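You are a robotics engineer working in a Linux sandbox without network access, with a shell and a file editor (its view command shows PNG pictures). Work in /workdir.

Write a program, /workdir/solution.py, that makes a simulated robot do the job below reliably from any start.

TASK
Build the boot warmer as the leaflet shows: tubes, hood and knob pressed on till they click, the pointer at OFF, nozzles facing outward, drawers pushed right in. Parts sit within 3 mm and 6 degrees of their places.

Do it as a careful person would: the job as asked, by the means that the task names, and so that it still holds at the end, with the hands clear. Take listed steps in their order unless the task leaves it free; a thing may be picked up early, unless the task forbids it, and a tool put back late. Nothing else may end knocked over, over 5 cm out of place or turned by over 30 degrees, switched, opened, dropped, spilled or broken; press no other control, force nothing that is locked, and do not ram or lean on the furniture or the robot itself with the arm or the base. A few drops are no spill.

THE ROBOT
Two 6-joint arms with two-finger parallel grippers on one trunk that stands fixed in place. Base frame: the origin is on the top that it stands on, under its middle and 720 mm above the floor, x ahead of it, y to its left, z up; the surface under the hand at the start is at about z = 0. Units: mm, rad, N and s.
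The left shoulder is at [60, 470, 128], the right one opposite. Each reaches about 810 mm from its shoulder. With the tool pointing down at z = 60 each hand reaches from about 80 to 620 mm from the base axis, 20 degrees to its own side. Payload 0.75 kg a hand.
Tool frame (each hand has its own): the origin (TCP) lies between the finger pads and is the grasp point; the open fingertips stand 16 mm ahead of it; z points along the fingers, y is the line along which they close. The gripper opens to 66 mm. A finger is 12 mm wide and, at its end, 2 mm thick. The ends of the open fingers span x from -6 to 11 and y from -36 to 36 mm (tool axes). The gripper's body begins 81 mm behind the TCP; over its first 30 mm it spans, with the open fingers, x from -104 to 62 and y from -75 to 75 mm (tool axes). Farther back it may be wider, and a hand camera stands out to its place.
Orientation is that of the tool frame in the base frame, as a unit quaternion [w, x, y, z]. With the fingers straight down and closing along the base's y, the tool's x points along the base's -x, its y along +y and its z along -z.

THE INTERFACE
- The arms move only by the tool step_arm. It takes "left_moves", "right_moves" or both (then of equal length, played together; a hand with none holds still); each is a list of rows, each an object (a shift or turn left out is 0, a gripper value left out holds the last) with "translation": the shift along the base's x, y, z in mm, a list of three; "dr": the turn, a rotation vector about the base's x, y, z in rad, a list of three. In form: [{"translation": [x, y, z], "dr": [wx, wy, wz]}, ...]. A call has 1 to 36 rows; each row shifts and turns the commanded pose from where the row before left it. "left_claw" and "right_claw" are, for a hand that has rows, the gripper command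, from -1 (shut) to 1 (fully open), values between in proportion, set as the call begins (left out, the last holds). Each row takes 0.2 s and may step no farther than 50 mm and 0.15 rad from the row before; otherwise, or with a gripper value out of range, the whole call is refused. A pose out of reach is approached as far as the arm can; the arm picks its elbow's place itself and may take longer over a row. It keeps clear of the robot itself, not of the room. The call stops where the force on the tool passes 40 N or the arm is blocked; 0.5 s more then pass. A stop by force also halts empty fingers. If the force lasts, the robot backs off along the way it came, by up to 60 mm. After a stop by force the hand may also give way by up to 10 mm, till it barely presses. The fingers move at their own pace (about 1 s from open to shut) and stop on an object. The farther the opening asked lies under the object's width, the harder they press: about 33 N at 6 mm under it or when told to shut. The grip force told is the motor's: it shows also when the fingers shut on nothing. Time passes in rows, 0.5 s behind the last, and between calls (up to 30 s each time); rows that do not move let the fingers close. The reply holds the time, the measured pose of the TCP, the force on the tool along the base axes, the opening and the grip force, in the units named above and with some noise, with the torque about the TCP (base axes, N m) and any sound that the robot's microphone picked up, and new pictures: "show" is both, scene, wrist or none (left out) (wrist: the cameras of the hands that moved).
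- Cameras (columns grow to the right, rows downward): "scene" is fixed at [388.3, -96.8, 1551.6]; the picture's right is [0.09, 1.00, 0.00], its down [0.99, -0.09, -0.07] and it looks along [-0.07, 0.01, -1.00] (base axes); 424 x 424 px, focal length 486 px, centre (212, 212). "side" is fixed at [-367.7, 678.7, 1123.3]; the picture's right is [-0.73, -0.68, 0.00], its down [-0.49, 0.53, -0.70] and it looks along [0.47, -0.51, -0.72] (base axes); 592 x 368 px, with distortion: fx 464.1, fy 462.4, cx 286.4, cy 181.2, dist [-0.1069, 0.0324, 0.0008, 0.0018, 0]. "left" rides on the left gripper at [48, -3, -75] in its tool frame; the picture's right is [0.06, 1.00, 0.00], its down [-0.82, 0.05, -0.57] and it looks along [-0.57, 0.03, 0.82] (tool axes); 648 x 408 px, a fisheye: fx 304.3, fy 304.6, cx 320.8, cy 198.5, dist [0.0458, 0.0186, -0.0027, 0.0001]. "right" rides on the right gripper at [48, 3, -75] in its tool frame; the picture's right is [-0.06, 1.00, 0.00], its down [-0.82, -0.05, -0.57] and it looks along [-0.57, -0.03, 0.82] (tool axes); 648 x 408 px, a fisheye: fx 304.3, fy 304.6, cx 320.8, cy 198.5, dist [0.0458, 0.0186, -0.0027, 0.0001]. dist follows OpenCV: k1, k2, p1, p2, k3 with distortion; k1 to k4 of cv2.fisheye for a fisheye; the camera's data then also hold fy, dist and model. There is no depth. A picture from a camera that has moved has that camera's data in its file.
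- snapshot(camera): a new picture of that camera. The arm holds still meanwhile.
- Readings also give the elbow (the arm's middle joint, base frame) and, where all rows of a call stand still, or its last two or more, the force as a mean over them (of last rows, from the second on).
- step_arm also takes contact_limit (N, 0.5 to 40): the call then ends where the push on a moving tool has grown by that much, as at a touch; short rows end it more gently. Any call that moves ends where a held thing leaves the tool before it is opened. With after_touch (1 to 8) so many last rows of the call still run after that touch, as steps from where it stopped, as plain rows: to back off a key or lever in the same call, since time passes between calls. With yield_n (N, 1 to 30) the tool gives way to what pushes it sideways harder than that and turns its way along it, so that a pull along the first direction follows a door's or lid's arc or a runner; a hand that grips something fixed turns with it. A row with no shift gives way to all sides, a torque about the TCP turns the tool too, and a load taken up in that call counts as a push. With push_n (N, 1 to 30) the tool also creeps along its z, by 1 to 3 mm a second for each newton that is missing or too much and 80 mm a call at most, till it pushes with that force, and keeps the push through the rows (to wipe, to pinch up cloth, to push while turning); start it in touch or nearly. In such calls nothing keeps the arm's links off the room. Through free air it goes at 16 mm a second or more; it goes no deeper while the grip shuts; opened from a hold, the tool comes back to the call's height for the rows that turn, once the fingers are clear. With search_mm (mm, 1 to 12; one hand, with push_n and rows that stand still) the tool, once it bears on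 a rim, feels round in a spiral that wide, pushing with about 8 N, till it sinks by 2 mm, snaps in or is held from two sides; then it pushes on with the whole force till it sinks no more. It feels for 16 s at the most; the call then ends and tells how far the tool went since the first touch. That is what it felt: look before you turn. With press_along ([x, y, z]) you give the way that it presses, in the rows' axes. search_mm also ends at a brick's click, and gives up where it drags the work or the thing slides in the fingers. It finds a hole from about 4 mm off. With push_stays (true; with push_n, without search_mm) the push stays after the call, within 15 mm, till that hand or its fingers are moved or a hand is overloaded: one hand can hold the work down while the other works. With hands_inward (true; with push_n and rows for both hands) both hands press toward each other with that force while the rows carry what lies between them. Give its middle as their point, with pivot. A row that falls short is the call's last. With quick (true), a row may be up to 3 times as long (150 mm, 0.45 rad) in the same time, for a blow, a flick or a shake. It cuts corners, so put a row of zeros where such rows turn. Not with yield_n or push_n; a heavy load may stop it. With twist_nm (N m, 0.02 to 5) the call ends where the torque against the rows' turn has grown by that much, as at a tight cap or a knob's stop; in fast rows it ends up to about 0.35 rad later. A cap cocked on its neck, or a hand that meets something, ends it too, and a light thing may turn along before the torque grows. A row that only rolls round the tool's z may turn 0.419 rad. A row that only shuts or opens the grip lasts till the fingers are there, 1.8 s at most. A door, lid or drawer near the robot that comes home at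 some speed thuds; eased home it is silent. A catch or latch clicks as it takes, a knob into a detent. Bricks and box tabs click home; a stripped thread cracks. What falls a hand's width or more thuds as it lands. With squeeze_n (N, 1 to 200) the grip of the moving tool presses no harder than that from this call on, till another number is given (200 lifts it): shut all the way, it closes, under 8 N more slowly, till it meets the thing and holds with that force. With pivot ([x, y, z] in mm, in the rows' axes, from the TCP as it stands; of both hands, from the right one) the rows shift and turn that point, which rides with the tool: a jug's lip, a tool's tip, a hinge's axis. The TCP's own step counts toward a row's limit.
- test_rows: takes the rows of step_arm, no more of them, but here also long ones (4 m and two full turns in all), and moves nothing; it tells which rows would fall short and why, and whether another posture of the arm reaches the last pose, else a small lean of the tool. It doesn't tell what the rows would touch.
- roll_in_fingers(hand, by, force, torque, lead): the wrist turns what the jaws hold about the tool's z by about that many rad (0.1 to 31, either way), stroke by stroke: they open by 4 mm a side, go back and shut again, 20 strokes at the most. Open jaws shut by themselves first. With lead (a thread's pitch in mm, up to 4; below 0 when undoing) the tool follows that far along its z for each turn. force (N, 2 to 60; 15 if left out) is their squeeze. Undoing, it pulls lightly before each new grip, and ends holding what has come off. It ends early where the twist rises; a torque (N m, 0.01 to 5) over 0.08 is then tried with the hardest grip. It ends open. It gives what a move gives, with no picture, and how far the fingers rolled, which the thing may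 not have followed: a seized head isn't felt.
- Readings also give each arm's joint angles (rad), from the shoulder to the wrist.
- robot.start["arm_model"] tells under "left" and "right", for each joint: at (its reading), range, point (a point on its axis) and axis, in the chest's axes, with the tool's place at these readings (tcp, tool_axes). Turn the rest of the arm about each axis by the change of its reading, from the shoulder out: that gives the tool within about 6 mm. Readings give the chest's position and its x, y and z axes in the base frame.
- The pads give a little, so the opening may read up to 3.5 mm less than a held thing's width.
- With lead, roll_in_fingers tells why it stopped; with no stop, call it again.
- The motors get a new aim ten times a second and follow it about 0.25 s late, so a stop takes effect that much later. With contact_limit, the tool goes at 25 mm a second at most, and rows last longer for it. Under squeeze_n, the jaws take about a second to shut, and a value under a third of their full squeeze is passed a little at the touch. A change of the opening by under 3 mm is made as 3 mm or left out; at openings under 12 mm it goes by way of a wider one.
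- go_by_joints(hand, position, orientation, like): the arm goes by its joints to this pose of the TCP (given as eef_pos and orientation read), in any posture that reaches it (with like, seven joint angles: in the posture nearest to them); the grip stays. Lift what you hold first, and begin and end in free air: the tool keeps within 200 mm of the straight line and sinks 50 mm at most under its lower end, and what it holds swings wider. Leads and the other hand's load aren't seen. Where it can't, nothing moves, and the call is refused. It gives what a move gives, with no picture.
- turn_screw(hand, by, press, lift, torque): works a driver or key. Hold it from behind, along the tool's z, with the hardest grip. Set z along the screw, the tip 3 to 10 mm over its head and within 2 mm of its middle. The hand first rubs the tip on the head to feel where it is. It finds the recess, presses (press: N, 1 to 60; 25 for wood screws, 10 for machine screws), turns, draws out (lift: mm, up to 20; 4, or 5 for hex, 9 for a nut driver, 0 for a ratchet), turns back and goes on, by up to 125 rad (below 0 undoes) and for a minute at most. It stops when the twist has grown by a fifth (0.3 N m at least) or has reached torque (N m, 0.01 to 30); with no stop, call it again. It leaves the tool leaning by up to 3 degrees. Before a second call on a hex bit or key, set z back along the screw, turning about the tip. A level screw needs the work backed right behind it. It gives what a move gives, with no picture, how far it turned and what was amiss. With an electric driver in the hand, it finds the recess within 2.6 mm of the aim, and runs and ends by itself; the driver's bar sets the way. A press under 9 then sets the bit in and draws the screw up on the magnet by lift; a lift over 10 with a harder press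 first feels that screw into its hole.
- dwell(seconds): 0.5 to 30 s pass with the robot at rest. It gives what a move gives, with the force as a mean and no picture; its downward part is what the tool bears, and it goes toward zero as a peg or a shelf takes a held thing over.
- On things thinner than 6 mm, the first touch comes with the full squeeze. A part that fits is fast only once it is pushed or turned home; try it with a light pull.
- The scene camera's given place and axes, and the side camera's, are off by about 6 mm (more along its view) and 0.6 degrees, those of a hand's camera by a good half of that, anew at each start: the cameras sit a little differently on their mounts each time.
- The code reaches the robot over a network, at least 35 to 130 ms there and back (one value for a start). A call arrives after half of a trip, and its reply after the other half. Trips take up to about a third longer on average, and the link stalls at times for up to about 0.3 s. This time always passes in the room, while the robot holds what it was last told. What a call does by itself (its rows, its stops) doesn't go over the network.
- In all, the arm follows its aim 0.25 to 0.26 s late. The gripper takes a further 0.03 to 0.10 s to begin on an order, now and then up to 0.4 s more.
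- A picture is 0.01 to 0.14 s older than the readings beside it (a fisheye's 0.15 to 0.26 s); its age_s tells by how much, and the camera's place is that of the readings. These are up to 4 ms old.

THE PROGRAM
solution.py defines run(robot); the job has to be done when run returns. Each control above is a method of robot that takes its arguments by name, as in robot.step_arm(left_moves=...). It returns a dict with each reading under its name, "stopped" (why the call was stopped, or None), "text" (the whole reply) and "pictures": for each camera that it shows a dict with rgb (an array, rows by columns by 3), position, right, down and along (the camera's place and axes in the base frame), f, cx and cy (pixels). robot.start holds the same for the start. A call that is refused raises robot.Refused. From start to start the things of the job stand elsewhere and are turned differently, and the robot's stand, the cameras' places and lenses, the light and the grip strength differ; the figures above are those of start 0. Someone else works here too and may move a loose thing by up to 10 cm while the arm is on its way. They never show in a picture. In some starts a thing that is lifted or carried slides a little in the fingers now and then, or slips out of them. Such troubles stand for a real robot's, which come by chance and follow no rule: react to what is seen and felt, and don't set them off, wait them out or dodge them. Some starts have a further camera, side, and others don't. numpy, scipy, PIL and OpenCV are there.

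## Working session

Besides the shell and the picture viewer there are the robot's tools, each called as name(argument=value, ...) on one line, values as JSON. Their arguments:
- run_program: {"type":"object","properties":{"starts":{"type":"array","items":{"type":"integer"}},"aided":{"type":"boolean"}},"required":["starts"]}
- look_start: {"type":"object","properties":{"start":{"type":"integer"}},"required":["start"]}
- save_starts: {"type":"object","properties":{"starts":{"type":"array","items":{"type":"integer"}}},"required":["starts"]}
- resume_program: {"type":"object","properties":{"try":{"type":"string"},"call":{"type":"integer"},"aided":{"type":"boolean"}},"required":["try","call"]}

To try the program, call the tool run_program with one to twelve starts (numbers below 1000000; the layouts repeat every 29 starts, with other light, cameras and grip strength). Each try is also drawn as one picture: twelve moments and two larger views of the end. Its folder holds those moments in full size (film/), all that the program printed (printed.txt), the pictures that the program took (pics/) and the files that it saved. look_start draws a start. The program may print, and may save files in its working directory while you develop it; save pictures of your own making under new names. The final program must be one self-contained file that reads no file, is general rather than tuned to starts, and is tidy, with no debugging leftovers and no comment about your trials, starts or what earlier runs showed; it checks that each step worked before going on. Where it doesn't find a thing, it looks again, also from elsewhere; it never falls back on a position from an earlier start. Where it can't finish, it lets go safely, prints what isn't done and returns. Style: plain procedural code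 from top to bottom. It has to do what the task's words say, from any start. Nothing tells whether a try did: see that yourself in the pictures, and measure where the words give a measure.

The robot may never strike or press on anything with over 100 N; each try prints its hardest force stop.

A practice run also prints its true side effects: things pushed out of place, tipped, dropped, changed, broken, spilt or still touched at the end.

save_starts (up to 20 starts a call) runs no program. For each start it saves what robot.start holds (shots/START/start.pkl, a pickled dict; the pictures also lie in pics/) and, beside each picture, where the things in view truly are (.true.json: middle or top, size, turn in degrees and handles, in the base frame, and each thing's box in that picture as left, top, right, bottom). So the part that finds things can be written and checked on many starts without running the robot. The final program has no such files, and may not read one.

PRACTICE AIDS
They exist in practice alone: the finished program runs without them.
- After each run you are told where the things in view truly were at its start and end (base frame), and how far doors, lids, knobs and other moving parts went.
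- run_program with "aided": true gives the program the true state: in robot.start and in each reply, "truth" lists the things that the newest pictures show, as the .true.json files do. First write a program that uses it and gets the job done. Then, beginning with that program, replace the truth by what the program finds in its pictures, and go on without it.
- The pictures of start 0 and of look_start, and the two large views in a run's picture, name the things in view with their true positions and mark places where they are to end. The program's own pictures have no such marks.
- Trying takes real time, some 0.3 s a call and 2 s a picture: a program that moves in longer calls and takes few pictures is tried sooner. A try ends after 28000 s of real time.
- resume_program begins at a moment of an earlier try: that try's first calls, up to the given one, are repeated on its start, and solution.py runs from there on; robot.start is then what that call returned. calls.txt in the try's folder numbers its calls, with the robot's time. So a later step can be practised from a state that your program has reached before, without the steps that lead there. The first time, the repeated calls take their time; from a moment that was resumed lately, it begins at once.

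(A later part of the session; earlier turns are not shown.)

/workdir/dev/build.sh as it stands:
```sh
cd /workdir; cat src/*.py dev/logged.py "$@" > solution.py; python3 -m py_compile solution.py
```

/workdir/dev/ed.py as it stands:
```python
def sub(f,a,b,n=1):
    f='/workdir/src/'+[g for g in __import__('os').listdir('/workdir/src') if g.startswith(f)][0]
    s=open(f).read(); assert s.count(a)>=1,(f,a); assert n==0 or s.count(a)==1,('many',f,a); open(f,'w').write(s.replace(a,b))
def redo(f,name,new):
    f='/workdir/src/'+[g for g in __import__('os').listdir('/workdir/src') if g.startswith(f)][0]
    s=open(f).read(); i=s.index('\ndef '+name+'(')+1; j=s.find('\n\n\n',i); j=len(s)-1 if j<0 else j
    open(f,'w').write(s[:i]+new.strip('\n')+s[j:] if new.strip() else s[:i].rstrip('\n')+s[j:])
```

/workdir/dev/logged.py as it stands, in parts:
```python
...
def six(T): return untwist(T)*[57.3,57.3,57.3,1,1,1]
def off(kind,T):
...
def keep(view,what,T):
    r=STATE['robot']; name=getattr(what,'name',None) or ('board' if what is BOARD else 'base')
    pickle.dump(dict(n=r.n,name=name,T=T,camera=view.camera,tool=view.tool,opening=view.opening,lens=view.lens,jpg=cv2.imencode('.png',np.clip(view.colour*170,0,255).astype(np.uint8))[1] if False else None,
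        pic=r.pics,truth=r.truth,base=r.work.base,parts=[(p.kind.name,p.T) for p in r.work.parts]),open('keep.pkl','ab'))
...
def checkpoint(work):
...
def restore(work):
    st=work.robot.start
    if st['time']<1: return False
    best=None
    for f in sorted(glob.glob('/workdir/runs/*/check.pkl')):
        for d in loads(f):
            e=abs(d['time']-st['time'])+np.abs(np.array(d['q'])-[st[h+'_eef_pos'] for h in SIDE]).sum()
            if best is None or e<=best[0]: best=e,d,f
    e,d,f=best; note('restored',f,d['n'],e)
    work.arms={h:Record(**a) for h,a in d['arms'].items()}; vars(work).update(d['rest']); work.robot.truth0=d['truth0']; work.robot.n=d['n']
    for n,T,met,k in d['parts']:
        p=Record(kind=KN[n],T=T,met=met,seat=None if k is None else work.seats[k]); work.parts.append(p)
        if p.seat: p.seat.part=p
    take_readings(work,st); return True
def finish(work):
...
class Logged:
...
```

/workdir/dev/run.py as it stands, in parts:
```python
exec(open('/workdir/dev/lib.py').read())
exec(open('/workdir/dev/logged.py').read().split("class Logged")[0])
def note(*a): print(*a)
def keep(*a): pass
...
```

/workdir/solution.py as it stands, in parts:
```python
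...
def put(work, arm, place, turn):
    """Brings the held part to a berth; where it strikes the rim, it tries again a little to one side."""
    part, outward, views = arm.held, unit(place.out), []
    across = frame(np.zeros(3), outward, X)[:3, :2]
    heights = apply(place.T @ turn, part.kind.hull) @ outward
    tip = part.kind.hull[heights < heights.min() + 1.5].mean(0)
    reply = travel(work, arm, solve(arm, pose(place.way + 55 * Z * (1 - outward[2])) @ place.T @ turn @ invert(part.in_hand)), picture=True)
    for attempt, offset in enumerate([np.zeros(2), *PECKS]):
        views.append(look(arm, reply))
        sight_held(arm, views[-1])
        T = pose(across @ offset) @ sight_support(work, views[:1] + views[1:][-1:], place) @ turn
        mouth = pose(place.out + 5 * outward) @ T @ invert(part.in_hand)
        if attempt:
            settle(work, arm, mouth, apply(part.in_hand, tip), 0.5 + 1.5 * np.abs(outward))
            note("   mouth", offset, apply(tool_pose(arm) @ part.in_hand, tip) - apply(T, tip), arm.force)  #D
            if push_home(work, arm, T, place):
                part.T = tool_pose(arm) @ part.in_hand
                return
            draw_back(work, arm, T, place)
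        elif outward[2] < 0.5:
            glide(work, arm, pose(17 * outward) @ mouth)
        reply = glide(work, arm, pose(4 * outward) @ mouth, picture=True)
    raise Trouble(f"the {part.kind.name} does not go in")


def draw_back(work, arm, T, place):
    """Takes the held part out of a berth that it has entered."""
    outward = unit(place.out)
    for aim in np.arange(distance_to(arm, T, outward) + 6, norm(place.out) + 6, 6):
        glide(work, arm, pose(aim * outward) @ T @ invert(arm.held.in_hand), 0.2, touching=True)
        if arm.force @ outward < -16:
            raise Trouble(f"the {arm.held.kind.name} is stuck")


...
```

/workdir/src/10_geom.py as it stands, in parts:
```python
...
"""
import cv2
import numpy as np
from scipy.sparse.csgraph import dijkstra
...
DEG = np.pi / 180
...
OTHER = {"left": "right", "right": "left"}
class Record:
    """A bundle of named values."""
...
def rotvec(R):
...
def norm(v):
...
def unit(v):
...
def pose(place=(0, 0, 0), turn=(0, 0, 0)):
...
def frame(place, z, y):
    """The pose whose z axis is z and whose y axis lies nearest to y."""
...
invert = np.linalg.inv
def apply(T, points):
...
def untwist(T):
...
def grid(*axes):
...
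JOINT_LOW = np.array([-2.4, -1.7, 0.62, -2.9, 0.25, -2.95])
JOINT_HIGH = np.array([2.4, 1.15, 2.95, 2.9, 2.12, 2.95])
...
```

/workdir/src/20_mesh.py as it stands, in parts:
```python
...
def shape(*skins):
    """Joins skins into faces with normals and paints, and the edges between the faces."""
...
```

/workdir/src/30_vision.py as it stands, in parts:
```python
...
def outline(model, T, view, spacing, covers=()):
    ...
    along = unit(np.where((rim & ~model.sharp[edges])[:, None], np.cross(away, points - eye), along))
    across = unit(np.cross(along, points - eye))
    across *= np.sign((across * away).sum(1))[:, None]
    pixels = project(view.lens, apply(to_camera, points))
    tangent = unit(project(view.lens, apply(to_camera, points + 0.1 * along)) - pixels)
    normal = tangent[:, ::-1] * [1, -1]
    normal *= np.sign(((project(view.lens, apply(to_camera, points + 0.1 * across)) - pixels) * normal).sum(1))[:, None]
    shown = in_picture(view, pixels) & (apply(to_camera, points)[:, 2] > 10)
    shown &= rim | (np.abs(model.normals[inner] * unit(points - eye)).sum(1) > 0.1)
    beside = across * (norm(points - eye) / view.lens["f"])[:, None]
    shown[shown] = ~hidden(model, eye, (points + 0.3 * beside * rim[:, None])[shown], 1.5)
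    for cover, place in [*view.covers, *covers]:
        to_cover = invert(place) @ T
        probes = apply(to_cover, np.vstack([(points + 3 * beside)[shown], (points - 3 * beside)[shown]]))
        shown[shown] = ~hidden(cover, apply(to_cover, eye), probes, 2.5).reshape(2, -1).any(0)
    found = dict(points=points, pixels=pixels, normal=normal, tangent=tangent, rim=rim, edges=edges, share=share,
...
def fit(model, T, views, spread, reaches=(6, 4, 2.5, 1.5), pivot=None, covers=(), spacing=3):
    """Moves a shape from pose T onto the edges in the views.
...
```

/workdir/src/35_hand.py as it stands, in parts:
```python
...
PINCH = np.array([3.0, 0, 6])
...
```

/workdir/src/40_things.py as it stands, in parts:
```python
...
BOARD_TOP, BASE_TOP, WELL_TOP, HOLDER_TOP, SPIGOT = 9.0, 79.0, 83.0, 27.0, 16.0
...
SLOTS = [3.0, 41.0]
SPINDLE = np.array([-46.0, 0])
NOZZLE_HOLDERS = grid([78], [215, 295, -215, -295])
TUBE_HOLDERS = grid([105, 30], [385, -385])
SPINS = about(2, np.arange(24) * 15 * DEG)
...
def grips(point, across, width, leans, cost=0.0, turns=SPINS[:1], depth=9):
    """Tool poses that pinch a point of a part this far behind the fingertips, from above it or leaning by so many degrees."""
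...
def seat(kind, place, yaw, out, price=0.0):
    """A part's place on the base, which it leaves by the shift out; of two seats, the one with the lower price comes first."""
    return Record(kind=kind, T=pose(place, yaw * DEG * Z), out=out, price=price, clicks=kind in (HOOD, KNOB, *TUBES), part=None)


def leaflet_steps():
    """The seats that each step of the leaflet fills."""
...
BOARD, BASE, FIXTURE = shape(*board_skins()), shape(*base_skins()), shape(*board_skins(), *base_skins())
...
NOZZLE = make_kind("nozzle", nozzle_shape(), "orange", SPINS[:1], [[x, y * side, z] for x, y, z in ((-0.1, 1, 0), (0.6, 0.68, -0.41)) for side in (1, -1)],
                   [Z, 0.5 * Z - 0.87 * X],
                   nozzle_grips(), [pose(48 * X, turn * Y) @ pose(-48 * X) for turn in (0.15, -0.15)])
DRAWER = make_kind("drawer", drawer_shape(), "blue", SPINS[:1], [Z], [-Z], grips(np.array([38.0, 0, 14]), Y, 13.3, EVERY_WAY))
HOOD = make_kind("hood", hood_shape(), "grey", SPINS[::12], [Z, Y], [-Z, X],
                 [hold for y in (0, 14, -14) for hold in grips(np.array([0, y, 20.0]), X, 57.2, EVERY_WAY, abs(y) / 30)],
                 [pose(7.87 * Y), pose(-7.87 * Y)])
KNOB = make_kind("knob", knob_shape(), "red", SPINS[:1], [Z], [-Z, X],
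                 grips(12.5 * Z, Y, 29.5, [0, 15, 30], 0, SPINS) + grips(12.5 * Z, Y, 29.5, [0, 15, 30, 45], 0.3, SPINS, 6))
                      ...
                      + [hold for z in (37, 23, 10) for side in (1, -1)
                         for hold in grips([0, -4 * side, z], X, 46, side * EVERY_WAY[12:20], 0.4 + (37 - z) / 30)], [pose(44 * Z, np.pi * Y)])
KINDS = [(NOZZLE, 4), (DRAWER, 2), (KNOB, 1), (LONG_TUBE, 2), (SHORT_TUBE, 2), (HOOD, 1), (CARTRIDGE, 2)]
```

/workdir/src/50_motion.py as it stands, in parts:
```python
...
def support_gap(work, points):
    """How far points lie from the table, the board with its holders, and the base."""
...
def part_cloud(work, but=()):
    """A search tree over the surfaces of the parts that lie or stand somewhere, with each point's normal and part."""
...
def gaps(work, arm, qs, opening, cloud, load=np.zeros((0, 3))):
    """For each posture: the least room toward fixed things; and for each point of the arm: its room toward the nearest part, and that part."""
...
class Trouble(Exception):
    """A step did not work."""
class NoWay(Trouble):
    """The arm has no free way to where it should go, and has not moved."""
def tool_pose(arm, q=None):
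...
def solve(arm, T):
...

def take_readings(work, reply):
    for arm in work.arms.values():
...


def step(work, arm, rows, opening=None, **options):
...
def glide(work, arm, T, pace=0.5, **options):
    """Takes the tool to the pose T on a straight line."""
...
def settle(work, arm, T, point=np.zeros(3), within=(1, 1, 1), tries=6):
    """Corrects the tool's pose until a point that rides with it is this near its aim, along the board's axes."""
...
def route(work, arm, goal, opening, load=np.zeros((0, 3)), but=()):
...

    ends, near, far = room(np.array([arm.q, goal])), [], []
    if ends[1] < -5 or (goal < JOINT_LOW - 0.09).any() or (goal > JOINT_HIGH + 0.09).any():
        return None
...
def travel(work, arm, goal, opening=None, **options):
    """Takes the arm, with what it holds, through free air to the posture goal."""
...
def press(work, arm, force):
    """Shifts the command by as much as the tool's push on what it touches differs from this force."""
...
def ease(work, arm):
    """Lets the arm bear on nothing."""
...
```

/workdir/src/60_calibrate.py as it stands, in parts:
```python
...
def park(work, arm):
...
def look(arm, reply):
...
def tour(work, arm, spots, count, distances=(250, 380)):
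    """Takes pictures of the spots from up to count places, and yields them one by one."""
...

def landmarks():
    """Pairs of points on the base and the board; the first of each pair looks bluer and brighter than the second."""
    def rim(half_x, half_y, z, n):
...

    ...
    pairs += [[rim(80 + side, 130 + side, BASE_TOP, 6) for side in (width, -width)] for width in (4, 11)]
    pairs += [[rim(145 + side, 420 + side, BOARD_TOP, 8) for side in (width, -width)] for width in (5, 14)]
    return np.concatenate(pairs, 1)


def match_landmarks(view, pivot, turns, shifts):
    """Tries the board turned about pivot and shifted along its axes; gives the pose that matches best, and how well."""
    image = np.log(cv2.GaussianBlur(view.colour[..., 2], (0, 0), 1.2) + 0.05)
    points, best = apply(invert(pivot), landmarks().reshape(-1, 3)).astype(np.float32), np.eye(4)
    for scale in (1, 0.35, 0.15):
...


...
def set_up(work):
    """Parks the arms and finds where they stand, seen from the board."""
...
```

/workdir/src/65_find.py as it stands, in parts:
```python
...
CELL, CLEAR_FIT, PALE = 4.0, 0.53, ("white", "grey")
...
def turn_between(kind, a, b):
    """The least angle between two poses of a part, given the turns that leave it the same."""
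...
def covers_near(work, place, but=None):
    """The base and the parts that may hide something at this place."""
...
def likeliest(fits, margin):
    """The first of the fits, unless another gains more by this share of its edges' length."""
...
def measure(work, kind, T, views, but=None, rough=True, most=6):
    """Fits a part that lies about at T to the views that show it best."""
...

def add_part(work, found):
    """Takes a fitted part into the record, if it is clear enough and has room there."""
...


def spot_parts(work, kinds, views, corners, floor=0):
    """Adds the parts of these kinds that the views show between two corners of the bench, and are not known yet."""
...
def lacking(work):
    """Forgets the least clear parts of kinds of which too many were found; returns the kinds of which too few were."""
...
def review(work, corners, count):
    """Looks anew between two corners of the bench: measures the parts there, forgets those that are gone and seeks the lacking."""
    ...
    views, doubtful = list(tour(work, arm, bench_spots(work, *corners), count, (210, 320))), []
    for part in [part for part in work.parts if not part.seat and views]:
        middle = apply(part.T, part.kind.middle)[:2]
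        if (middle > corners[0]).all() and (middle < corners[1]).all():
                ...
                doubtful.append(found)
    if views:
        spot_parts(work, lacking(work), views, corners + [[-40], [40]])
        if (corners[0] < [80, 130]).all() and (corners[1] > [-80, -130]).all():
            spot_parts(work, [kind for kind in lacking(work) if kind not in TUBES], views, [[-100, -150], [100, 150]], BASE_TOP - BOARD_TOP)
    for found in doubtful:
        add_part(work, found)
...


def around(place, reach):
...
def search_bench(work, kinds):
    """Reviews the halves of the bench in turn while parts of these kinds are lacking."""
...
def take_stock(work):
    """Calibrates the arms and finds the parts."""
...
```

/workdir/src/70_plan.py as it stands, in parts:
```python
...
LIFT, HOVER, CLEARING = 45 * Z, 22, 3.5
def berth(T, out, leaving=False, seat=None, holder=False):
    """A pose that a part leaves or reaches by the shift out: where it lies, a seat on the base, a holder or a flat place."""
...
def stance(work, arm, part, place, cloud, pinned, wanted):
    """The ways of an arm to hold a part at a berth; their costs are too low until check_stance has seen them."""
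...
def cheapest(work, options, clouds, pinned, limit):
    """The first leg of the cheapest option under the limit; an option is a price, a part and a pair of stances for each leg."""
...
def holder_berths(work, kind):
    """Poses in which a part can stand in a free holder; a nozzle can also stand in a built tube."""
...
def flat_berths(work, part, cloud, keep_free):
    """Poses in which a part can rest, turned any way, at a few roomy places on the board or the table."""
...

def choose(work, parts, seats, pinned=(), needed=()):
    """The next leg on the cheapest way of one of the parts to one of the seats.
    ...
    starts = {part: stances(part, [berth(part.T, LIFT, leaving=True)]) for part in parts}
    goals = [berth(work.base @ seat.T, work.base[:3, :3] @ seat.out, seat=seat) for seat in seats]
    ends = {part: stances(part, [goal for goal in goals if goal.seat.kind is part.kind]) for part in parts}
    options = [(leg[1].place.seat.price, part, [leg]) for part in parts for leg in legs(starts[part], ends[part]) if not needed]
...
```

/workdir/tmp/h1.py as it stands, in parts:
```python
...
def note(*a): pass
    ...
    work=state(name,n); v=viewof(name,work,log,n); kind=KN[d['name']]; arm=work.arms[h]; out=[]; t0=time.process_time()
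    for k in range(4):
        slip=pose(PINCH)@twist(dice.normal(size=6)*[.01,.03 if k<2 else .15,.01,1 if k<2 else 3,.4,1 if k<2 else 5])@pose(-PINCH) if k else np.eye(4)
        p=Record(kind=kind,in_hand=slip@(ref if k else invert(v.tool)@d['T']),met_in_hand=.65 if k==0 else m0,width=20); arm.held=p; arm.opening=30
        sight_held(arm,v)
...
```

View /workdir/tmp/a.png

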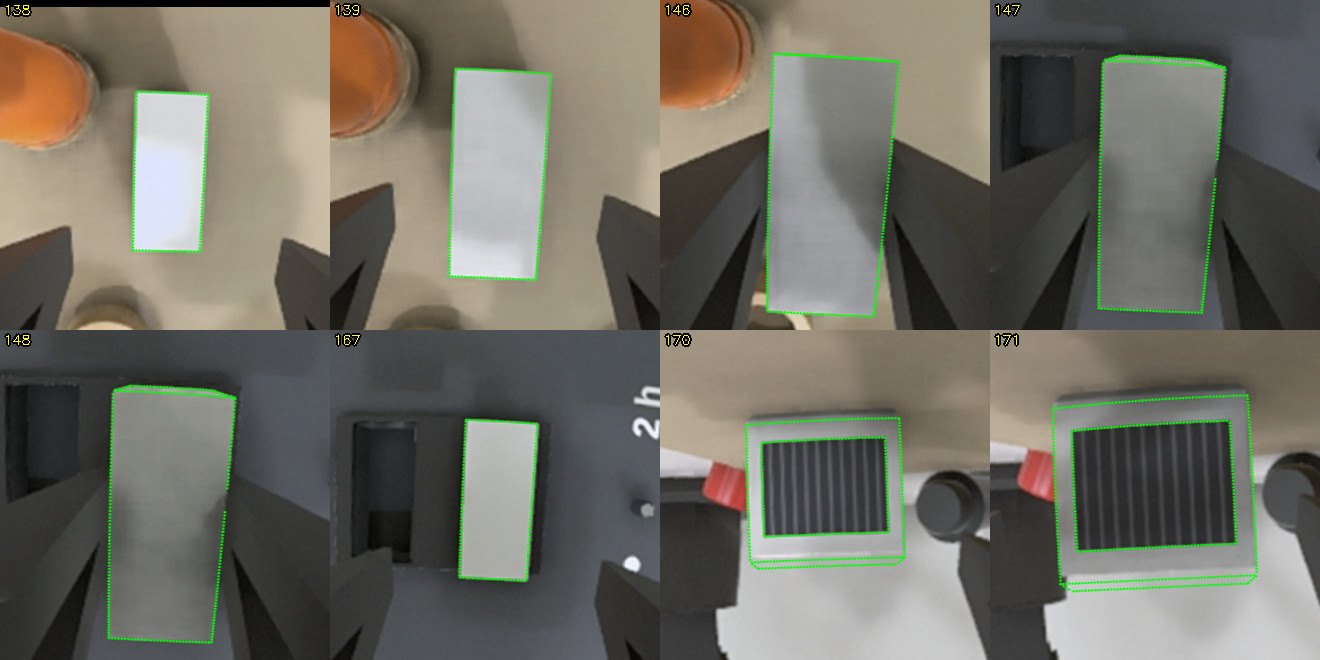

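```bash
cd /workdir; export OMP_NUM_THREADS=1 OPENBLAS_NUM_THREADS=1; cp -r src src_v1; cat > src/80_handle.py <<'E'


# ---------------------------------------------------------------- handling the parts

SLIPS = [pose([x, 0, z], turn * Y) for x, z, turn in grid(np.arange(-8, 9, 4), np.arange(-15, 11, 5), np.arange(-2, 3) * 0.22)]
PECKS = sorted(grid(*[1.5 * np.arange(-2, 3)] * 2), key=lambda offset: norm(offset * [1, 1.1]))[:21]


def is_holding(arm):
    return arm.held is not None and arm.opening > 0.6 * arm.held.width


def held_pose(arm):
    return tool_pose(arm) @ arm.held.in_hand


def sight_held(arm, view):
    """Measures how the held part lies in the fingers; if it fits worse than before, tries the ways it may have slipped."""
    def from_pose(start, reaches, spacing=3):
        return fit(part.kind.model, start, [view], [0.02, 0.04, 0.02, 1, 0.6, 1], reaches, pinch, spacing=spacing)

    if not is_holding(arm):
        raise Trouble("it has slipped out")
    part, pinch, fine = arm.held, view.tool @ pose(PINCH), (5, 3.5, 2.5, 2)
    T = view.tool @ part.in_hand
    found = likeliest([from_pose(T, fine), from_pose(T, (14, 9, *fine))], 0.02)
    if found.met < 0.9 * part.met_in_hand or norm(found.moved * [30, 30, 30, 1, 1, 1]) > 1.5:
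        centred = pose(-PINCH - Y * apply(part.in_hand, part.pinched)[1]) @ part.in_hand
        rough, starts = [from_pose(pinch @ slip @ centred, (16, 10, 5), 9) for slip in SLIPS], []
        for tried in sorted(rough, key=lambda tried: -tried.gain):
            if len(starts) < 8 and all(norm(apply(tried.T, part.kind.hull) - apply(start, part.kind.hull)).max() > 2 for start in starts):
                starts.append(tried.T)
        found = likeliest([found, *[from_pose(start, fine) for start in starts]], 0.04)
    note("   held", "%.2f" % found.met, int(found.gain), six(pose(-PINCH) @ invert(view.tool) @ found.T @ invert(part.in_hand) @ pose(PINCH)), "open", arm.opening, off(part.kind, found.T))  #D
    keep(view, part.kind, found.T)  #D
    if found.met > max(0.25, 0.65 * part.met_in_hand * (part.met_in_hand < 1)):
        part.in_hand, part.met_in_hand = invert(view.tool) @ found.T, found.met
    part.T = view.tool @ part.in_hand


def sight_support(work, views, place):
    """Measures the base or the board where a berth lies on it; returns the berth's pose as these views see it."""
    on_base = place.seat or place.T[2, 3] > BASE_TOP - 10
    if not (on_base or place.holder):
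        return place.T
    local = invert(work.base if on_base else work.board) @ place.T
    seen = (sight_base if on_base else sight_board)(work, views, place.T[:3, 3])
    if seen is None:
        raise Trouble("its place is not where it was")
    place.T = (work.base if on_base else work.board) @ local
    return seen @ local


def take(work, leg):
    """Grips a part; returns False, with the hand still open, if it lies elsewhere than the plan had it."""
    arm, part, views = leg.arm, leg.part, []
    park(work, work.arms[OTHER[arm.hand]])
    tool, part.T = leg.start.tool, part.T @ leg.start.turn
    for back in (60, 30):
        if views:
            glide(work, arm, tool @ pose(-45 * Z))
            reply = glide(work, arm, tool @ pose(-back * Z), picture=True)
        else:
            reply = travel(work, arm, solve(arm, tool @ pose(-back * Z)), leg.start.opening, picture=True)
        views.append(look(arm, reply))
        found = measure_again(work, part, views)
        if len(views) > 1:
            alone = measure_again(work, part, views[1:])
            found = alone if alone.met > found.met + 0.12 else found
        note("   seen %.2f" % found.met, six(pose(-apply(part.T, part.kind.middle)) @ found.T @ invert(part.T) @ pose(apply(part.T, part.kind.middle))), off(part.kind, found.T))  #D
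        keep(views[-1], part.kind, found.T)  #D
        tool = found.T @ part.kind.grips[leg.grip]
        change = untwist(invert(leg.start.tool) @ tool)
        elsewhere = norm(change[3:]) > 7 or norm(change[:3]) > 0.2
        if found.met < (CLEAR_FIT if elsewhere else 0.3):
            raise Trouble("it is not where it was")
        part.T = found.T
        if elsewhere:
            return False
    settle(work, arm, tool @ pose(-12 * Z), PINCH, (1.5, 1.5, 2), 3)
    if not settle(work, arm, tool, PINCH, (1.2, 1.2, 1.2), 4) and norm(tool_pose(arm)[:3, 3] - tool[:3, 3]) > 4:
        raise Trouble("the fingers do not get round it")
    part.in_hand, part.met_in_hand = invert(tool_pose(arm)) @ part.T, 1
    part.width, part.pinched = part.kind.widths[leg.grip], apply(part.kind.grips[leg.grip], PINCH)
    note("   at", six(invert(tool) @ tool_pose(arm)), arm.force)  #D
    step(work, arm, [{}] * 7, 0)
    note("   shut", arm.opening, part.width, arm.force)  #D
    if abs(arm.opening + 1 - part.width) > 4.5:
        raise Trouble("the grip is wrong")
    arm.held = part
    return True


def lift(work, arm):
    """Raises the held part, at first in short steps that end if it sticks."""
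    tool = tool_pose(arm)
    for height in (6, 12, 20):
        glide(work, arm, pose(height * Z) @ tool, 0.2)
        if arm.force[2] < -16:
            raise Trouble("it is stuck")
    sight_held(arm, look(arm, glide(work, arm, pose(LIFT) @ tool, picture=True)))


def distance_to(arm, T, outward):
    """How far the held part still has to go to the pose T."""
    point = apply(invert(arm.held.in_hand), PINCH)
    return (apply(tool_pose(arm), PINCH) - apply(T, point)) @ outward


def feed(work, arm, T, outward):
    """Moves the held part on toward the pose T, and a little beyond, in short steps until it bears on something."""
    aim, free, upright = distance_to(arm, T, outward), min(arm.force @ outward, 2), outward[2] > 0.5
    while aim > -9:
        aim -= 3 if not upright and (aim < 9 or aim > 60) else 5
        glide(work, arm, pose(aim * outward) @ T @ invert(arm.held.in_hand), 0.2, touching=True)
        lag = distance_to(arm, T, outward) - aim
        note("      feed %.1f lag %.1f" % (aim, lag), (held_pose(arm) - T)[:3, 3], arm.force)  #D
        if lag > (11 if upright else 7) or (arm.force @ outward - free > 6 and lag > 1):
            break


def feel_way_in(work, arm, T, tip):
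    """Rubs the held part round on the rim that it bears on; if it sinks in, rights it and moves it on."""
    before = apply(held_pose(arm), tip)
    with suppress(Trouble):
        step(work, arm, [{}], push_n=9, search_mm=3.5, press_along=[0, 0, -1])
    after = apply(held_pose(arm), tip)
    ease(work, arm)
    note("      felt", after - before, (held_pose(arm) - T)[:3, 3], six(held_pose(arm) @ invert(T))[:3])  #D
    if after[2] < before[2] - 1:
        T = pose((apply(held_pose(arm), tip) - apply(T, tip)) * [1, 1, 0]) @ T
        glide(work, arm, pose(distance_to(arm, T, Z) * Z) @ T @ invert(arm.held.in_hand), 0.1, touching=True)
        feed(work, arm, T, Z)


def push_home(work, arm, T, place, tip):
    """Pushes the held part into a berth from its mouth; returns whether it has got there."""
    outward, clicks = unit(place.out), work.clicks
    upright, has_to_click = outward[2] > 0.5, place.seat and place.seat.clicks and not arm.held.seat
    entered = HOOD_ENTERED if arm.held.kind is HOOD else norm(place.out) - 4
    feed(work, arm, T, outward)
    if not (place.seat or place.holder):
        ease(work, arm)
        return True
    if upright and distance_to(arm, T, outward) > entered and work.clicks == clicks:
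        feel_way_in(work, arm, T, tip)
    for force in (12, 18, 24, 29, 33) if has_to_click else (12, 14, 16) if upright else (7, 8, 8):
        left = distance_to(arm, T, outward)
        if (work.clicks > clicks if has_to_click else left < 1.5) or left < -6 or (force > 12 and left > entered + 1):
            break
        press(work, arm, -force * outward)
        note("      press", force, (held_pose(arm) - T)[:3, 3], arm.force, six(held_pose(arm) @ invert(T))[:3])  #D
        if 4 < distance_to(arm, T, outward) < left - 1.5 and work.clicks == clicks:
            feed(work, arm, T, outward)
    ease(work, arm)
    note("      eased", (held_pose(arm) - T)[:3, 3], arm.force)  #D
    return work.clicks > clicks if has_to_click else distance_to(arm, T, outward) < 4.5


def draw_back(work, arm, T, place):
    """Takes the held part out of a berth that it has entered; returns False if it sits fast."""
    outward = unit(place.out)
    for aim in np.arange(distance_to(arm, T, outward) + 5, min(norm(place.out), 16 if arm.held.kind is HOOD else 99) + 6, 5):
        glide(work, arm, pose(aim * outward) @ T @ invert(arm.held.in_hand), 0.2, touching=True)
        if arm.force @ outward < -10 - 6 * outward[2]:
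            feed(work, arm, T, outward)
            ease(work, arm)
            return False
    return True


def lowest_point(kind, T, outward):
    heights = apply(T, kind.hull) @ outward
    return kind.hull[heights < heights.min() + 1.5].mean(0)


def check_room(work, arm, T, place):
    """Makes sure that the hand can still bring the part to the pose T as it now holds it."""
    qs = solve(arm, np.array([T, pose(place.out) @ T]) @ invert(arm.held.in_hand))
    fixed, loose, _ = gaps(work, arm, qs, arm.opening, part_cloud(work, [arm.held]))
    if not within_limits(qs) or min(fixed.min(), loose.min()) < -3:
        raise Trouble("it has slipped too far in the fingers")


def put(work, arm, place, turn):
    """Brings the held part to a berth; where it strikes the rim, it tries again a little to one side."""
    part, outward, views = arm.held, unit(place.out), []
    across, tip = frame(np.zeros(3), outward, X)[:3, :2], lowest_point(part.kind, place.T @ turn, outward)
    upright = outward[2] > 0.5
    reply = travel(work, arm, solve(arm, pose(place.way + 55 * Z * (not upright)) @ place.T @ turn @ invert(part.in_hand)), picture=True)
    for attempt, offset in enumerate([np.zeros(2), *PECKS[:5 if upright else None]]):
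        views.append(look(arm, reply))
        sight_held(arm, views[-1])
        T = pose(across @ offset / (1 + upright)) @ sight_support(work, views[:1] + views[1:][-1:], place) @ turn
        check_room(work, arm, T, place)
        mouth = pose(place.out + 5 * outward) @ T @ invert(part.in_hand)
        if attempt:
            if distance_to(arm, T, outward) > norm(place.out):
                settle(work, arm, mouth, apply(part.in_hand, tip), 0.5 + 1.5 * np.abs(outward))
            note("   mouth", offset, apply(held_pose(arm), tip) - apply(T, tip), arm.force)  #D
            if push_home(work, arm, T, place, tip) or not draw_back(work, arm, T, place):
                return
        elif not upright:
            glide(work, arm, pose(17 * outward) @ mouth)
        reply = glide(work, arm, pose((-12 if attempt and part.kind is HOOD else 4) * outward) @ mouth, picture=True)
    raise Trouble("it does not go in")


def straighten(work, arm, place, turn):
    """Turns and pushes the held part, which sits badly on its seat, into place."""
    part, outward = arm.held, unit(place.out)
    view = look(arm, glide(work, arm, tool_pose(arm), picture=True))
    sight_held(arm, view)
    T = sight_support(work, [view], place) @ turn
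    for _ in range(3):
        glide(work, arm, pose(distance_to(arm, T, outward) * outward) @ T @ invert(part.in_hand), 0.2)
    push_home(work, arm, T, place, lowest_point(part.kind, T, outward))


def let_go(work, arm, opening):
    """Opens the fingers and draws them back; returns the pictures taken on the way."""
    if is_holding(arm):
        arm.held.T = held_pose(arm)
    arm.held = None
    step(work, arm, [{}] * 5, opening)
    tool = tool_pose(arm)
    glide(work, arm, tool @ pose(-12 * Z), 0.2)
    return [look(arm, glide(work, arm, tool @ pose(-back * Z), picture=True)) for back in (30, 60)]


def check_seat(work, seat, views):
    """Notes how far the part on a seat is off, in shares of what is allowed; returns False if it is not seen there."""
    part, base = seat.part, sight_base(work, views, apply(work.base, seat.T[:3, 3]))
    found = measure_again(work, part, views)
    off_seat = untwist(invert((work.base if base is None else base) @ seat.T) @ found.T)
    note("   placed", part.kind.name, "%.2f" % found.met, off_seat * [57.3, 57.3, 57.3, 1, 1, 1], off(part.kind, found.T))  #D
    keep(views[-1], part.kind, found.T)  #D
    if base is None or found.met < 0.4 or norm(off_seat[3:]) > 14:
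        return False
    part.T = work.base @ invert(base) @ found.T
    out = 0 if seat.clicks else off_seat[3:] @ seat.T[:3, :3].T @ unit(seat.out)
    seat.misfit = max(out / 3, abs(off_seat[2]) / (6 * DEG) * (part.kind in (KNOB, NOZZLE)))
    return True


def inspect(work, seats):
    """Looks at the parts on these seats, each from its own side; one that is not there counts as lost."""
    for arm in work.arms.values():
        mine = [seat for seat in seats if seat.part and (seat.T[1, 3] >= 0) == (arm.hand == "left")]
        for count in (4, 6):
            if mine:
                spots = np.array([apply(work.base @ seat.T, seat.kind.middle) + seat.out / 2 for seat in mine])
                views = list(tour(work, arm, spots, count, (170, 260)))
                mine = [seat for seat in mine if views and not check_seat(work, seat, views)]
        for seat in [seat for seat in mine if not seat.clicks]:
            work.parts.remove(seat.part)
            seat.part = None


def deliver(work, arm, end):
    """Puts the held part at the end of a leg, lets go and checks where it is."""
    part, seat = arm.held, end.place.seat
    (straighten if part.seat else put)(work, arm, end.place, end.turn)
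    if seat:
        part.seat, seat.part, seat.misfit = seat, part, 0
    views = let_go(work, arm, end.opening)
    if not seat:
        found = measure_again(work, part, views)
        note("   left %.2f" % found.met, off(part.kind, found.T))  #D
        part.T = found.T
        if found.met < 0.4:
            review(work, around(part.T[:3, 3], 130), 6)
    elif seat.kind not in (HOOD, *TUBES) and not check_seat(work, seat, views):
        inspect(work, [seat])


def carry(work, leg):
    """Carries out one leg of a plan."""
    if take(work, leg):
        if not leg.part.seat:
            lift(work, leg.arm)
        deliver(work, leg.arm, leg.end)


def set_down(work, arm):
    """Puts the held part into a holder or on a flat place; failing that, lowers it where it is."""
    part = arm.held
    for _ in range(3):
        end = way_out(work, arm) if is_holding(arm) else None
        if end:
            try:
                deliver(work, arm, end)
            except Trouble:
                work.failures.append((arm.hand, apply(end.place.T, part.kind.middle), end.tool))
                ease(work, arm)
    if is_holding(arm):
        T = held_pose(arm)
        feed(work, arm, pose(-apply(T, part.kind.hull)[:, 2].min() * Z) @ T, Z)
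        ease(work, arm)
        let_go(work, arm, min(part.width + 14, 66))


def recover(work, leg):
    """Gets the hand free after a leg has failed, and looks where the parts now are."""
    arm, part = leg.arm, leg.part
    end, lost_at = leg.end if arm.held else leg.start, tool_pose(arm)[:3, 3]
    work.failures.append((arm.hand, apply(end.place.T, part.kind.middle), end.tool))
    ease(work, arm)
    if is_holding(arm) and not part.seat and norm(lost_at - leg.start.tool[:3, 3]) > 15:
        set_down(work, arm)
    elif min(norm(lost_at - place.tool[:3, 3]) for place in (leg.start, leg.end)) < 45:
        let_go(work, arm, end.opening)
    arm.held = None
    if part.seat:
        inspect(work, [part.seat])
    elif part in work.parts:
        part.T = part.T if support_gap(work, apply(part.T, part.kind.few)).min() < 25 else leg.start.place.T
        place = apply(part.T, part.kind.middle)
        if part.kind in review(work, around(place, 150), 7) and norm((lost_at - place)[:2]) > 60:
            review(work, around(lost_at, 150), 7)
E
cat > src/90_main.py <<'E'


# ---------------------------------------------------------------- the job

def fill(work, seats):
    """Does one step of the leaflet."""
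    kind, patience = seats[0].kind, 10 + 5 * len(seats)
    while patience > 0:
        patience -= 1
        free = [seat for seat in seats if not seat.part]
        crooked = [seat for seat in seats if seat.part and seat.misfit > 0.8 and seat.mended < 3]
        parts = [part for part in work.parts if part.kind is kind and not part.seat]
        leg = None
        try:
            if crooked:
                crooked[0].mended += 1
                leg = regrip(work, crooked[0])
            elif not free:
                return
            elif parts:
                leg = choose(work, parts, free)
            else:
                patience -= 4
                search_bench(work, [kind])
                continue
            note("== #%d t=%.0f" % (work.robot.n, work.robot.last["time"]), leg.part.kind.name, leg.arm.hand, "cost %.1f" % leg.cost, "grip", leg.grip, "from", apply(leg.part.T, leg.part.kind.middle), "to", "MEND" if crooked else "seat" if leg.end.place.seat else "holder" if leg.end.place.holder else "flat", leg.end.place.T[:3, 3])  #D
            checkpoint(work)  #D
            carry(work, leg)
        except Trouble as trouble:
            print(f"{(leg.part.kind if leg else kind).name}: {trouble}; trying again")
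            note("!! TROUBLE #%d" % work.robot.n, trouble)  #D
            with suppress(Trouble):
                if leg:
                    recover(work, leg)
                elif parts and not crooked:
                    patience -= 3
                    review(work, around(parts[0].T[:3, 3], 150), 7)
            if any(arm.held for arm in work.arms.values()):
                break
    raise Trouble(f"the {kind.name} could not be fitted")


def wind_up(work):
    """Lets go of what is held, draws the arms back and tells what is not done."""
    for arm in work.arms.values():
        with suppress(Trouble):
            if is_holding(arm):
                set_down(work, arm)
            arm.held = None
            if work.mast is not None:
                park(work, arm)
    for seat in work.seats:
        if not seat.part or seat.misfit > 1:
            print(f"not done: a {seat.kind.name} is {'not in its exact place' if seat.part else 'not fitted'}")


def run(robot):
    robot = Logged(robot)  #D
    steps = leaflet_steps()
    work = Record(robot=robot, arms={}, parts=[], seats=[seat for seats in steps for seat in seats], failures=[], clicks=0,
                  board=np.eye(4), base=np.eye(4), mast=None, unseen_height=175, dice=np.random.default_rng(0))
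    robot.work = work  #D
    try:
        restore(work) or (set_up(work), take_stock(work))  #D
        #F set_up(work)
        #F take_stock(work)
        for seats in steps:
            fill(work, seats)
        note("== #%d inspect" % work.robot.n)  #D
        checkpoint(work)  #D
        inspect(work, [seat for seat in work.seats if seat.kind in (DRAWER, KNOB, NOZZLE)])
        for seats in steps:
            fill(work, seats)
    except Trouble as trouble:
        print(trouble)
        note("!! GAVE UP", trouble)  #D
    except Exception:  #D
        note("!! CRASH", traceback.format_exc())  #D
    wind_up(work)
    finish(work)  #D
E
cat > tmp/e.py <<'E'
exec(open('/workdir/dev/ed.py').read())
sub('10','import cv2\n','from contextlib import suppress\n\nimport cv2\n')
sub('30','''    shown &= rim | (np.abs(model.normals[inner] * unit(points - eye)).sum(1) > 0.1)
''','''    shown &= rim | (np.abs((model.normals[inner] * unit(points - eye)).sum(1)) > np.where(model.sharp[edges], 0.05, 0.25))
''')
sub('40','[pose(44 * Z, np.pi * Y)])','[pose(z * Z, np.pi * Y) for z in (44, 47.5)])')
sub('40','''clicks=kind in (HOOD, KNOB, *TUBES), part=None)''','''clicks=kind in (HOOD, KNOB, *TUBES),
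                  part=None, misfit=0, mended=0)''')
sub('40','''SPINDLE = np.array([-46.0, 0])
''','''SPINDLE = np.array([-46.0, 0])
HOOD_ENTERED = 2.8
''')
sub('50','''def take_readings(''','''def within_limits(qs):
    return (qs > JOINT_LOW - 0.09).all() and (qs < JOINT_HIGH + 0.09).all()


def take_readings(''')
sub('50','(goal < JOINT_LOW - 0.09).any() or (goal > JOINT_HIGH + 0.09).any():','not within_limits(goal):')
# landmarks per fixture
sub('60','''def landmarks():
    """Pairs of points on the base and the board; the first of each pair looks bluer and brighter than the second."""''','''def landmarks(with_board):
    """Pairs of points on the base and maybe the board; the first of each pair looks bluer and brighter than the second."""''')
sub('60','for width in (5, 14)]\n','for width in (5, 14) if with_board]\n')
sub('60','def match_landmarks(view, pivot, turns, shifts):','def match_landmarks(view, pivot, turns, shifts, with_board=True):')
sub('60','landmarks().reshape','landmarks(with_board).reshape')
sub('65','''def add_part(work, found):''','''def measure_again(work, part, views):
    """Fits a known part to new views, searching more widely if it fits poorly where it was."""
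    found = measure(work, part.kind, part.T, views, part, rough=False)
    return found if found.met > 0.6 else likeliest([found, measure(work, part.kind, part.T, views, part)], 0.06)


def level(T):
    return pose([*T[:2, 3], 0], rotvec(T[:3, :3]) * Z)


def fit_support(work, model, T, views, near, covers):
    """The pose of the base or the board as the views see it around a place; None if it is not there."""
    found = fit(model, T, views, [0.006] * 3 + [3] * 3, (12, 8, 5, 3, 2, 1.5), pose(near), covers)
    note("   support %.2f" % found.met, found.length, found.moved * [57, 57, 57, 1, 1, 1])  #D
    keep(views[-1], model, found.T)  #D
    return T if found.length < 300 else found.T if found.met > 0.3 else None


def sight_board(work, views, near):
    seen = fit_support(work, BOARD, work.board, views, near, covers_near(work, near))
    if seen is not None:
        work.board = level(seen)
    return seen


def sight_base(work, views, near, start=None):
    """Measures the base with the tubes that stand on it, and moves the built parts along in the record."""
    tubes = [part for part in work.parts if part.seat and part.kind in TUBES]
    model = shape(*BASE.skins, *[(apply(part.seat.T, rings), paints) for part in tubes for rings, paints in part.kind.model.skins])
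    covers = [(part.kind.model, part.T) for part in work.parts if part not in tubes and norm(part.T[:2, 3] - near[:2]) < 260]
    seen = fit_support(work, model, work.base if start is None else start, views, near, covers)
    if seen is not None:
        for part in [part for part in work.parts if part.seat]:
            part.T = level(seen) @ invert(work.base) @ part.T
        work.base = level(seen)
    return seen


def sight_fixtures(work, views):
    """Follows the base and the board if they have been moved."""
    before = work.base
    if sight_base(work, views, work.base[:3, 3] + BASE_TOP * Z) is None:
        starts = [match_landmarks(view, np.eye(4), [(0, 1), (0, 1), (0.6, 0.04)], [(130, 6.5), (130, 6.5), (0, 1)], False) for view in views]
        sight_base(work, views, work.base[:3, 3] + BASE_TOP * Z, max(starts, key=lambda start: start[1])[0])
    if sight_board(work, views, work.board[:3, 3]) is None:
        work.board = work.base @ invert(before) @ work.board
        sight_board(work, views, work.board[:3, 3])


def add_part(work, found):''')
sub('65','''    for part in [part for part in work.parts if not part.seat and views]:
''','''    if not views:
        return lacking(work)
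    sight_fixtures(work, views)
    for part in [part for part in work.parts if not part.seat]:
''')
sub('65','''    if views:
        spot_parts(work, lacking(work), views, corners + [[-40], [40]])
        if (corners[0] < [80, 130]).all() and (corners[1] > [-80, -130]).all():
            spot_parts(work, [kind for kind in lacking(work) if kind not in TUBES], views, [[-100, -150], [100, 150]], BASE_TOP - BOARD_TOP)
''','''    spot_parts(work, lacking(work), views, corners + [[-40], [40]])
    if (corners[0] < [80, 130]).all() and (corners[1] > [-80, -130]).all():
        spot_parts(work, [kind for kind in lacking(work) if kind not in TUBES], views, [[-100, -150], [100, 150]], BASE_TOP - BOARD_TOP)
''')
sub('70','''def choose(work, parts, seats''','''def seat_berth(work, seat):
    return berth(work.base @ seat.T, work.base[:3, :3] @ seat.out, seat=seat)


def regrip(work, seat):
    """The leg that grips a part where it sits on its seat, to set it right."""
    part, goal, cloud = seat.part, seat_berth(work, seat), part_cloud(work, [seat.part])
    places = [berth(T, 0.1 * Z, leaving=True) for T in (part.T, goal.T)]
    options = [(0, part, [[stance(work, arm, part, place, cloud, work.parts, True) for place in places]]) for arm in work.arms.values()]
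    leg = cheapest(work, options, {part: cloud}, work.parts, 30)
    if not leg:
        raise NoWay("there is no way to grip it on its seat")
    leg.end.place, leg.end.turn = goal, leg.start.turn if turn_between(Record(alike=SPINS[:1]), part.T, goal.T) < 1.5 else leg.start.turn @ SPINS[12]
    return leg


def way_out(work, arm):
    """The end of a leg that takes the held part, as it lies in the fingers, to a holder or a flat place; or None."""
    part, cloud = arm.held, part_cloud(work, [arm.held])
    held = Record(kind=Record(**{**vars(part.kind), "grips": invert(part.in_hand)[None], "widths": [part.width], "costs": np.zeros(1)}))
    places = holder_berths(work, part.kind) + flat_berths(work, part, cloud, np.zeros((1, 3)))
    spots = [stance(work, arm, held, place, cloud, work.parts, True) for place in places if norm(place.T[:2, 3] - arm.stand[:2, 3]) < 720]
    leg = cheapest(work, [(1 - spot.place.T[2, 2], held, [(spot, spot)]) for spot in spots], {held: cloud}, work.parts, 30)
    return leg and leg.end


def choose(work, parts, seats''')
sub('70','''    goals = [berth(work.base @ seat.T, work.base[:3, :3] @ seat.out, seat=seat) for seat in seats]
''','''    goals = [seat_berth(work, seat) for seat in seats]
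''')
sub('70','''    leg.end.place, leg.end.turn = goal, leg.start.turn if turn_between(Record(alike=SPINS[:1]), part.T, goal.T) < 1.5 else leg.start.turn @ SPINS[12]
''','''    leg.end.place, leg.end.turn = goal, max(part.kind.alike, key=lambda turn: np.trace(invert(goal.T @ turn)[:3, :3] @ (part.T @ leg.start.turn)[:3, :3]))
''')
E
python3 tmp/e.py; grep -n "normals\[inner\] \*" src/30_vision.py src_v1/30_vision.py; sed -n 1,200p tmp/pl2.py
```

```text
src/30_vision.py:104:    shown &= rim | (np.abs((model.normals[inner] * unit(points - eye)).sum(1)) > np.where(model.sharp[edges], 0.05, 0.25))
src_v1/30_vision.py:104:    shown &= rim | (np.abs(model.normals[inner] * unit(points - eye)).sum(1) > 0.1)
__name__='x'; exec(open('/workdir/tmp/pl1.py').read())
def full(work,arm,part,place):
    cloud=part_cloud(work,[part]); sp=stance(work,arm,part,place,cloud,(),True)
    for t,g in np.argwhere(sp.cost<np.inf): check_stance(work,sp,t,g,part.kind.widths[g],cloud,())
    return sp
def table(part,*sps):
    for g,G in enumerate(part.kind.grips):
        if any(sp.plain[:,g].min()<9 for sp in sps):
            H=invert(G); print(g,apply(G,[2.5,0,6]).round(),G[:3,2].round(2),'x',G[:3,0].round(1),'c%.1f'%part.kind.costs[g],*['| %.1f %.1f %s'%(sp.plain[:,g].min(),sp.cost[:,g].min(),sp.qs[0,sp.cost[:,g].argmin(),g].round(1)) for sp in sps])
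def seated(work,upto):
    for st in work.steps[:upto]:
        for x in st:
            c=[p for p in work.parts if p.kind is x.kind and not p.seat]
            p=min(c,key=lambda p:norm(p.T[:3,3]-x.T[:3,3])); p.T=x.T; p.seat=x; x.part=p
def goal(x): return berth(x.T,x.out,seat=x)
def why(s,kind,at,upto,hand,n=14):
    work=world(s); p=min([p for p in work.parts if p.kind is kind],key=lambda p:norm(apply(p.T,kind.middle)-at)); work.parts.remove(p)
    seated(work,upto) if kind is NOZZLE else 0; work.parts.append(p); arm=work.arms[hand]; print(s,kind.name,'up',p.T[2,:3]); cloud=part_cloud(work,[p]); rows=[]
    for t,A in enumerate(kind.alike):
      for g,G in enumerate(kind.grips):
        T=p.T@A@G
        if T[2,2]>-.5: continue
        q=solve(arm,np.array([T,T@pose(-30*Z),T@pose(-60*Z),pose(LIFT)@T])); f=apply(T,hand_points(kind.widths[g]+13)); b=apply(T,BODY_POINTS)
        fx,lo,ow=gaps(work,arm,q[:3],kind.widths[g]+13,cloud)
        v=[support_gap(work,f).min(),room_gap(work,f,16).min(),support_gap(work,b).min()-7,room_gap(work,b).min()-7,fx.min(),lo.min()]
        rows.append((-min(v[:5])+min(strain(q).max(),20),'%d %s lean %.0f tz%s ty%s strain %.1f fs/fr/bs/br/fix/loose %s q%s'%(g,apply(G,[2.5,0,6]).round(),lean(G),T[:3,2].round(1),T[:3,1].round(1),strain(q).max(),np.round(v,1),q[0].round(1))))
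    for r in sorted(rows)[:n]: print('  ',r[1])
```

```bash
cd /workdir; export OMP_NUM_THREADS=1 OPENBLAS_NUM_THREADS=1; cat > tmp/e.py <<'E'
exec(open('/workdir/dev/ed.py').read())
redo('80','recover','''
def recover(work, leg):
    """Gets the hand free after a leg has failed, and looks where the parts now are."""
    arm, part = leg.arm, leg.part
    end = leg.end if arm.held else leg.start
    work.failures.append((arm.hand, apply(end.place.T, part.kind.middle), end.tool))
    ease(work, arm)
    place = apply(held_pose(arm) if arm.held else part.T, part.kind.middle)
    if is_holding(arm) and not part.seat and norm(tool_pose(arm)[:3, 3] - leg.start.tool[:3, 3]) > 15:
        set_down(work, arm)
    if arm.held and not is_holding(arm) and not part.seat:
        place = tool_pose(arm)[:3, 3]
        work.parts.remove(part)
    if min(norm((tool_pose(arm) - end.tool)[:3, 3]) for end in (leg.start, leg.end)) < 45:
        let_go(work, arm, end.opening)
    elif arm.held:
        arm.held = None
        step(work, arm, [{}] * 5, 66)
    if part.seat:
        inspect(work, [part.seat])
    elif part.kind in review(work, around(place, 150), 7):
        search_bench(work, [part.kind])
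''')
sub('80','min(norm(place.out), 16 if arm.held.kind is HOOD else 99) + 6','norm(place.out) + 6')
sub('80','''            if distance_to(arm, T, outward) > norm(place.out):
                settle(''','''            settle(''')
sub('80','pose((-12 if attempt and part.kind is HOOD else 4) * outward)','pose(4 * outward)')
sub('80','if found.met < 0.9 * part.met_in_hand or','if not 0 < 0.9 * part.met_in_hand < found.met or')
sub('80','0.65 * part.met_in_hand * (part.met_in_hand < 1))','0.65 * part.met_in_hand)')
sub('80','invert(tool_pose(arm)) @ part.T, 1\n','invert(tool_pose(arm)) @ part.T, 0\n')
s=open('/workdir/dev/logged.py').read()
s=s.replace("if p.seat: p.seat.part=p\n    take_readings","if p.seat: p.seat.part=p\n    take_readings").replace("name=getattr(what,'name',None) or","name=getattr(what,'name',None) or")
open('/workdir/dev/logged.py','w').write(s)
s=open('/workdir/tmp/h1.py').read().replace("met_in_hand=.65 if k==0 else m0,","met_in_hand=0 if k==0 else m0,pinched=apply(invert(d['T'])@v.tool,PINCH),").replace("range(4)","range(3)").replace("k<2","k<1")
open('/workdir/tmp/h1.py','w').write(s)
E
python3 tmp/e.py; python3 tmp/h1.py short,knob 015_start11 > tmp/o1.txt & python3 tmp/h1.py cartridge,hood 015_start8 > tmp/o2.txt; wait; cat tmp/o1.txt tmp/o2.txt; sh dev/build.sh
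```

```text
start11 333 knob met 0.65 moved 0.1 err [ 1.1 -0.1 -1.6] ['0.4', '0.7'] 4.5s
start11 334 knob met 0.74 moved 0.2 err [-0.1 -0.3 -2. ] ['0.6', '0.2'] 4.3s
start11 335 knob met 0.73 moved 0.0 err [-0.1 -0.5 -1. ] ['1.1', '0.2'] 4.1s
start11 427 short  met 0.66 moved 0.4 err [-0.   0.3  0.7] ['0.0', '0.0'] 6.0s
start11 428 short  met 0.64 moved 1.3 err [0.1 0.2 0.8] ['0.0', '0.0'] 6.1s
start11 429 short  met 0.35 moved 4.7 err [ 1.2 -1.   5.9] ['3.2', '5.9'] 6.1s
start11 439 short  met 0.61 moved 1.1 err [ 0.1 -0.2  0.6] ['0.0', '3.6'] 5.9s
start11 450 short  met 0.62 moved 1.1 err [-0.6  0.2  0.4] ['1.8', '0.0'] 5.9s
start11 463 short  met 0.59 moved 1.7 err [-0.3 -0.6  0.1] ['0.1', '0.0'] 6.1s
start11 475 short  met 0.59 moved 1.6 err [ 0.1 -0.7  0.1] ['0.0', '3.4'] 6.1s
start11 510 short  met 0.63 moved 0.3 err [-0.2 -0.2  0.5] ['2.4', '0.0'] 5.9s
start11 512 short  met 0.57 moved 0.1 err [-0.3 -0.3  0.6] ['0.0', '3.9'] 5.9s
start11 513 short  met 0.62 moved 0.1 err [-0.7  0.4  0.7] ['0.0', '0.0'] 5.8s
start8 152 cartri met 0.80 moved 0.2 err [-0.4  0.3  0.4] ['0.1', '0.1'] 4.1s
start8 153 cartri met 0.94 moved 0.1 err [ 0.1 -0.2 -0.2] ['0.1', '0.0'] 4.0s
start8 154 cartri met 0.91 moved 0.2 err [ 0.1  0.5 -0.5] ['0.1', '0.1'] 3.9s
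start8 183 cartri met 0.62 moved 3.4 err [ 0.3 -0.4 -0.2] ['0.0', '0.4'] 4.8s
start8 185 cartri met 0.65 moved 0.0 err [ 2.5 -3.2 -0.3] ['1.0', '0.3'] 5.0s
start8 186 cartri met 0.63 moved 0.1 err [ 1.9 -2.7 -0.1] ['0.6', '0.0'] 5.0s
start8 217 cartri met 0.82 moved 0.3 err [-0.2 -0.3 -0.5] ['17.0', '16.9'] 3.9s
start8 218 cartri met 0.94 moved 0.1 err [-0.1  0.   0.1] ['0.0', '0.0'] 3.7s
start8 219 cartri met 0.78 moved 0.2 err [-0.2  0.2 -0.6] ['0.2', '0.1'] 3.9s
start8 248 hood met 0.50 moved 10.5 err [-4.  -4.5 -7.7] ['4.2', '3.8'] 6.7s
start8 249 hood met 0.69 moved 10.9 err [ 3.7 -1.6 -1.9] ['5.8', '5.8'] 6.1s
start8 250 hood met 0.65 moved 12.5 err [ 3.  -0.8 -1.5] ['5.9', '5.9'] 5.8s
```

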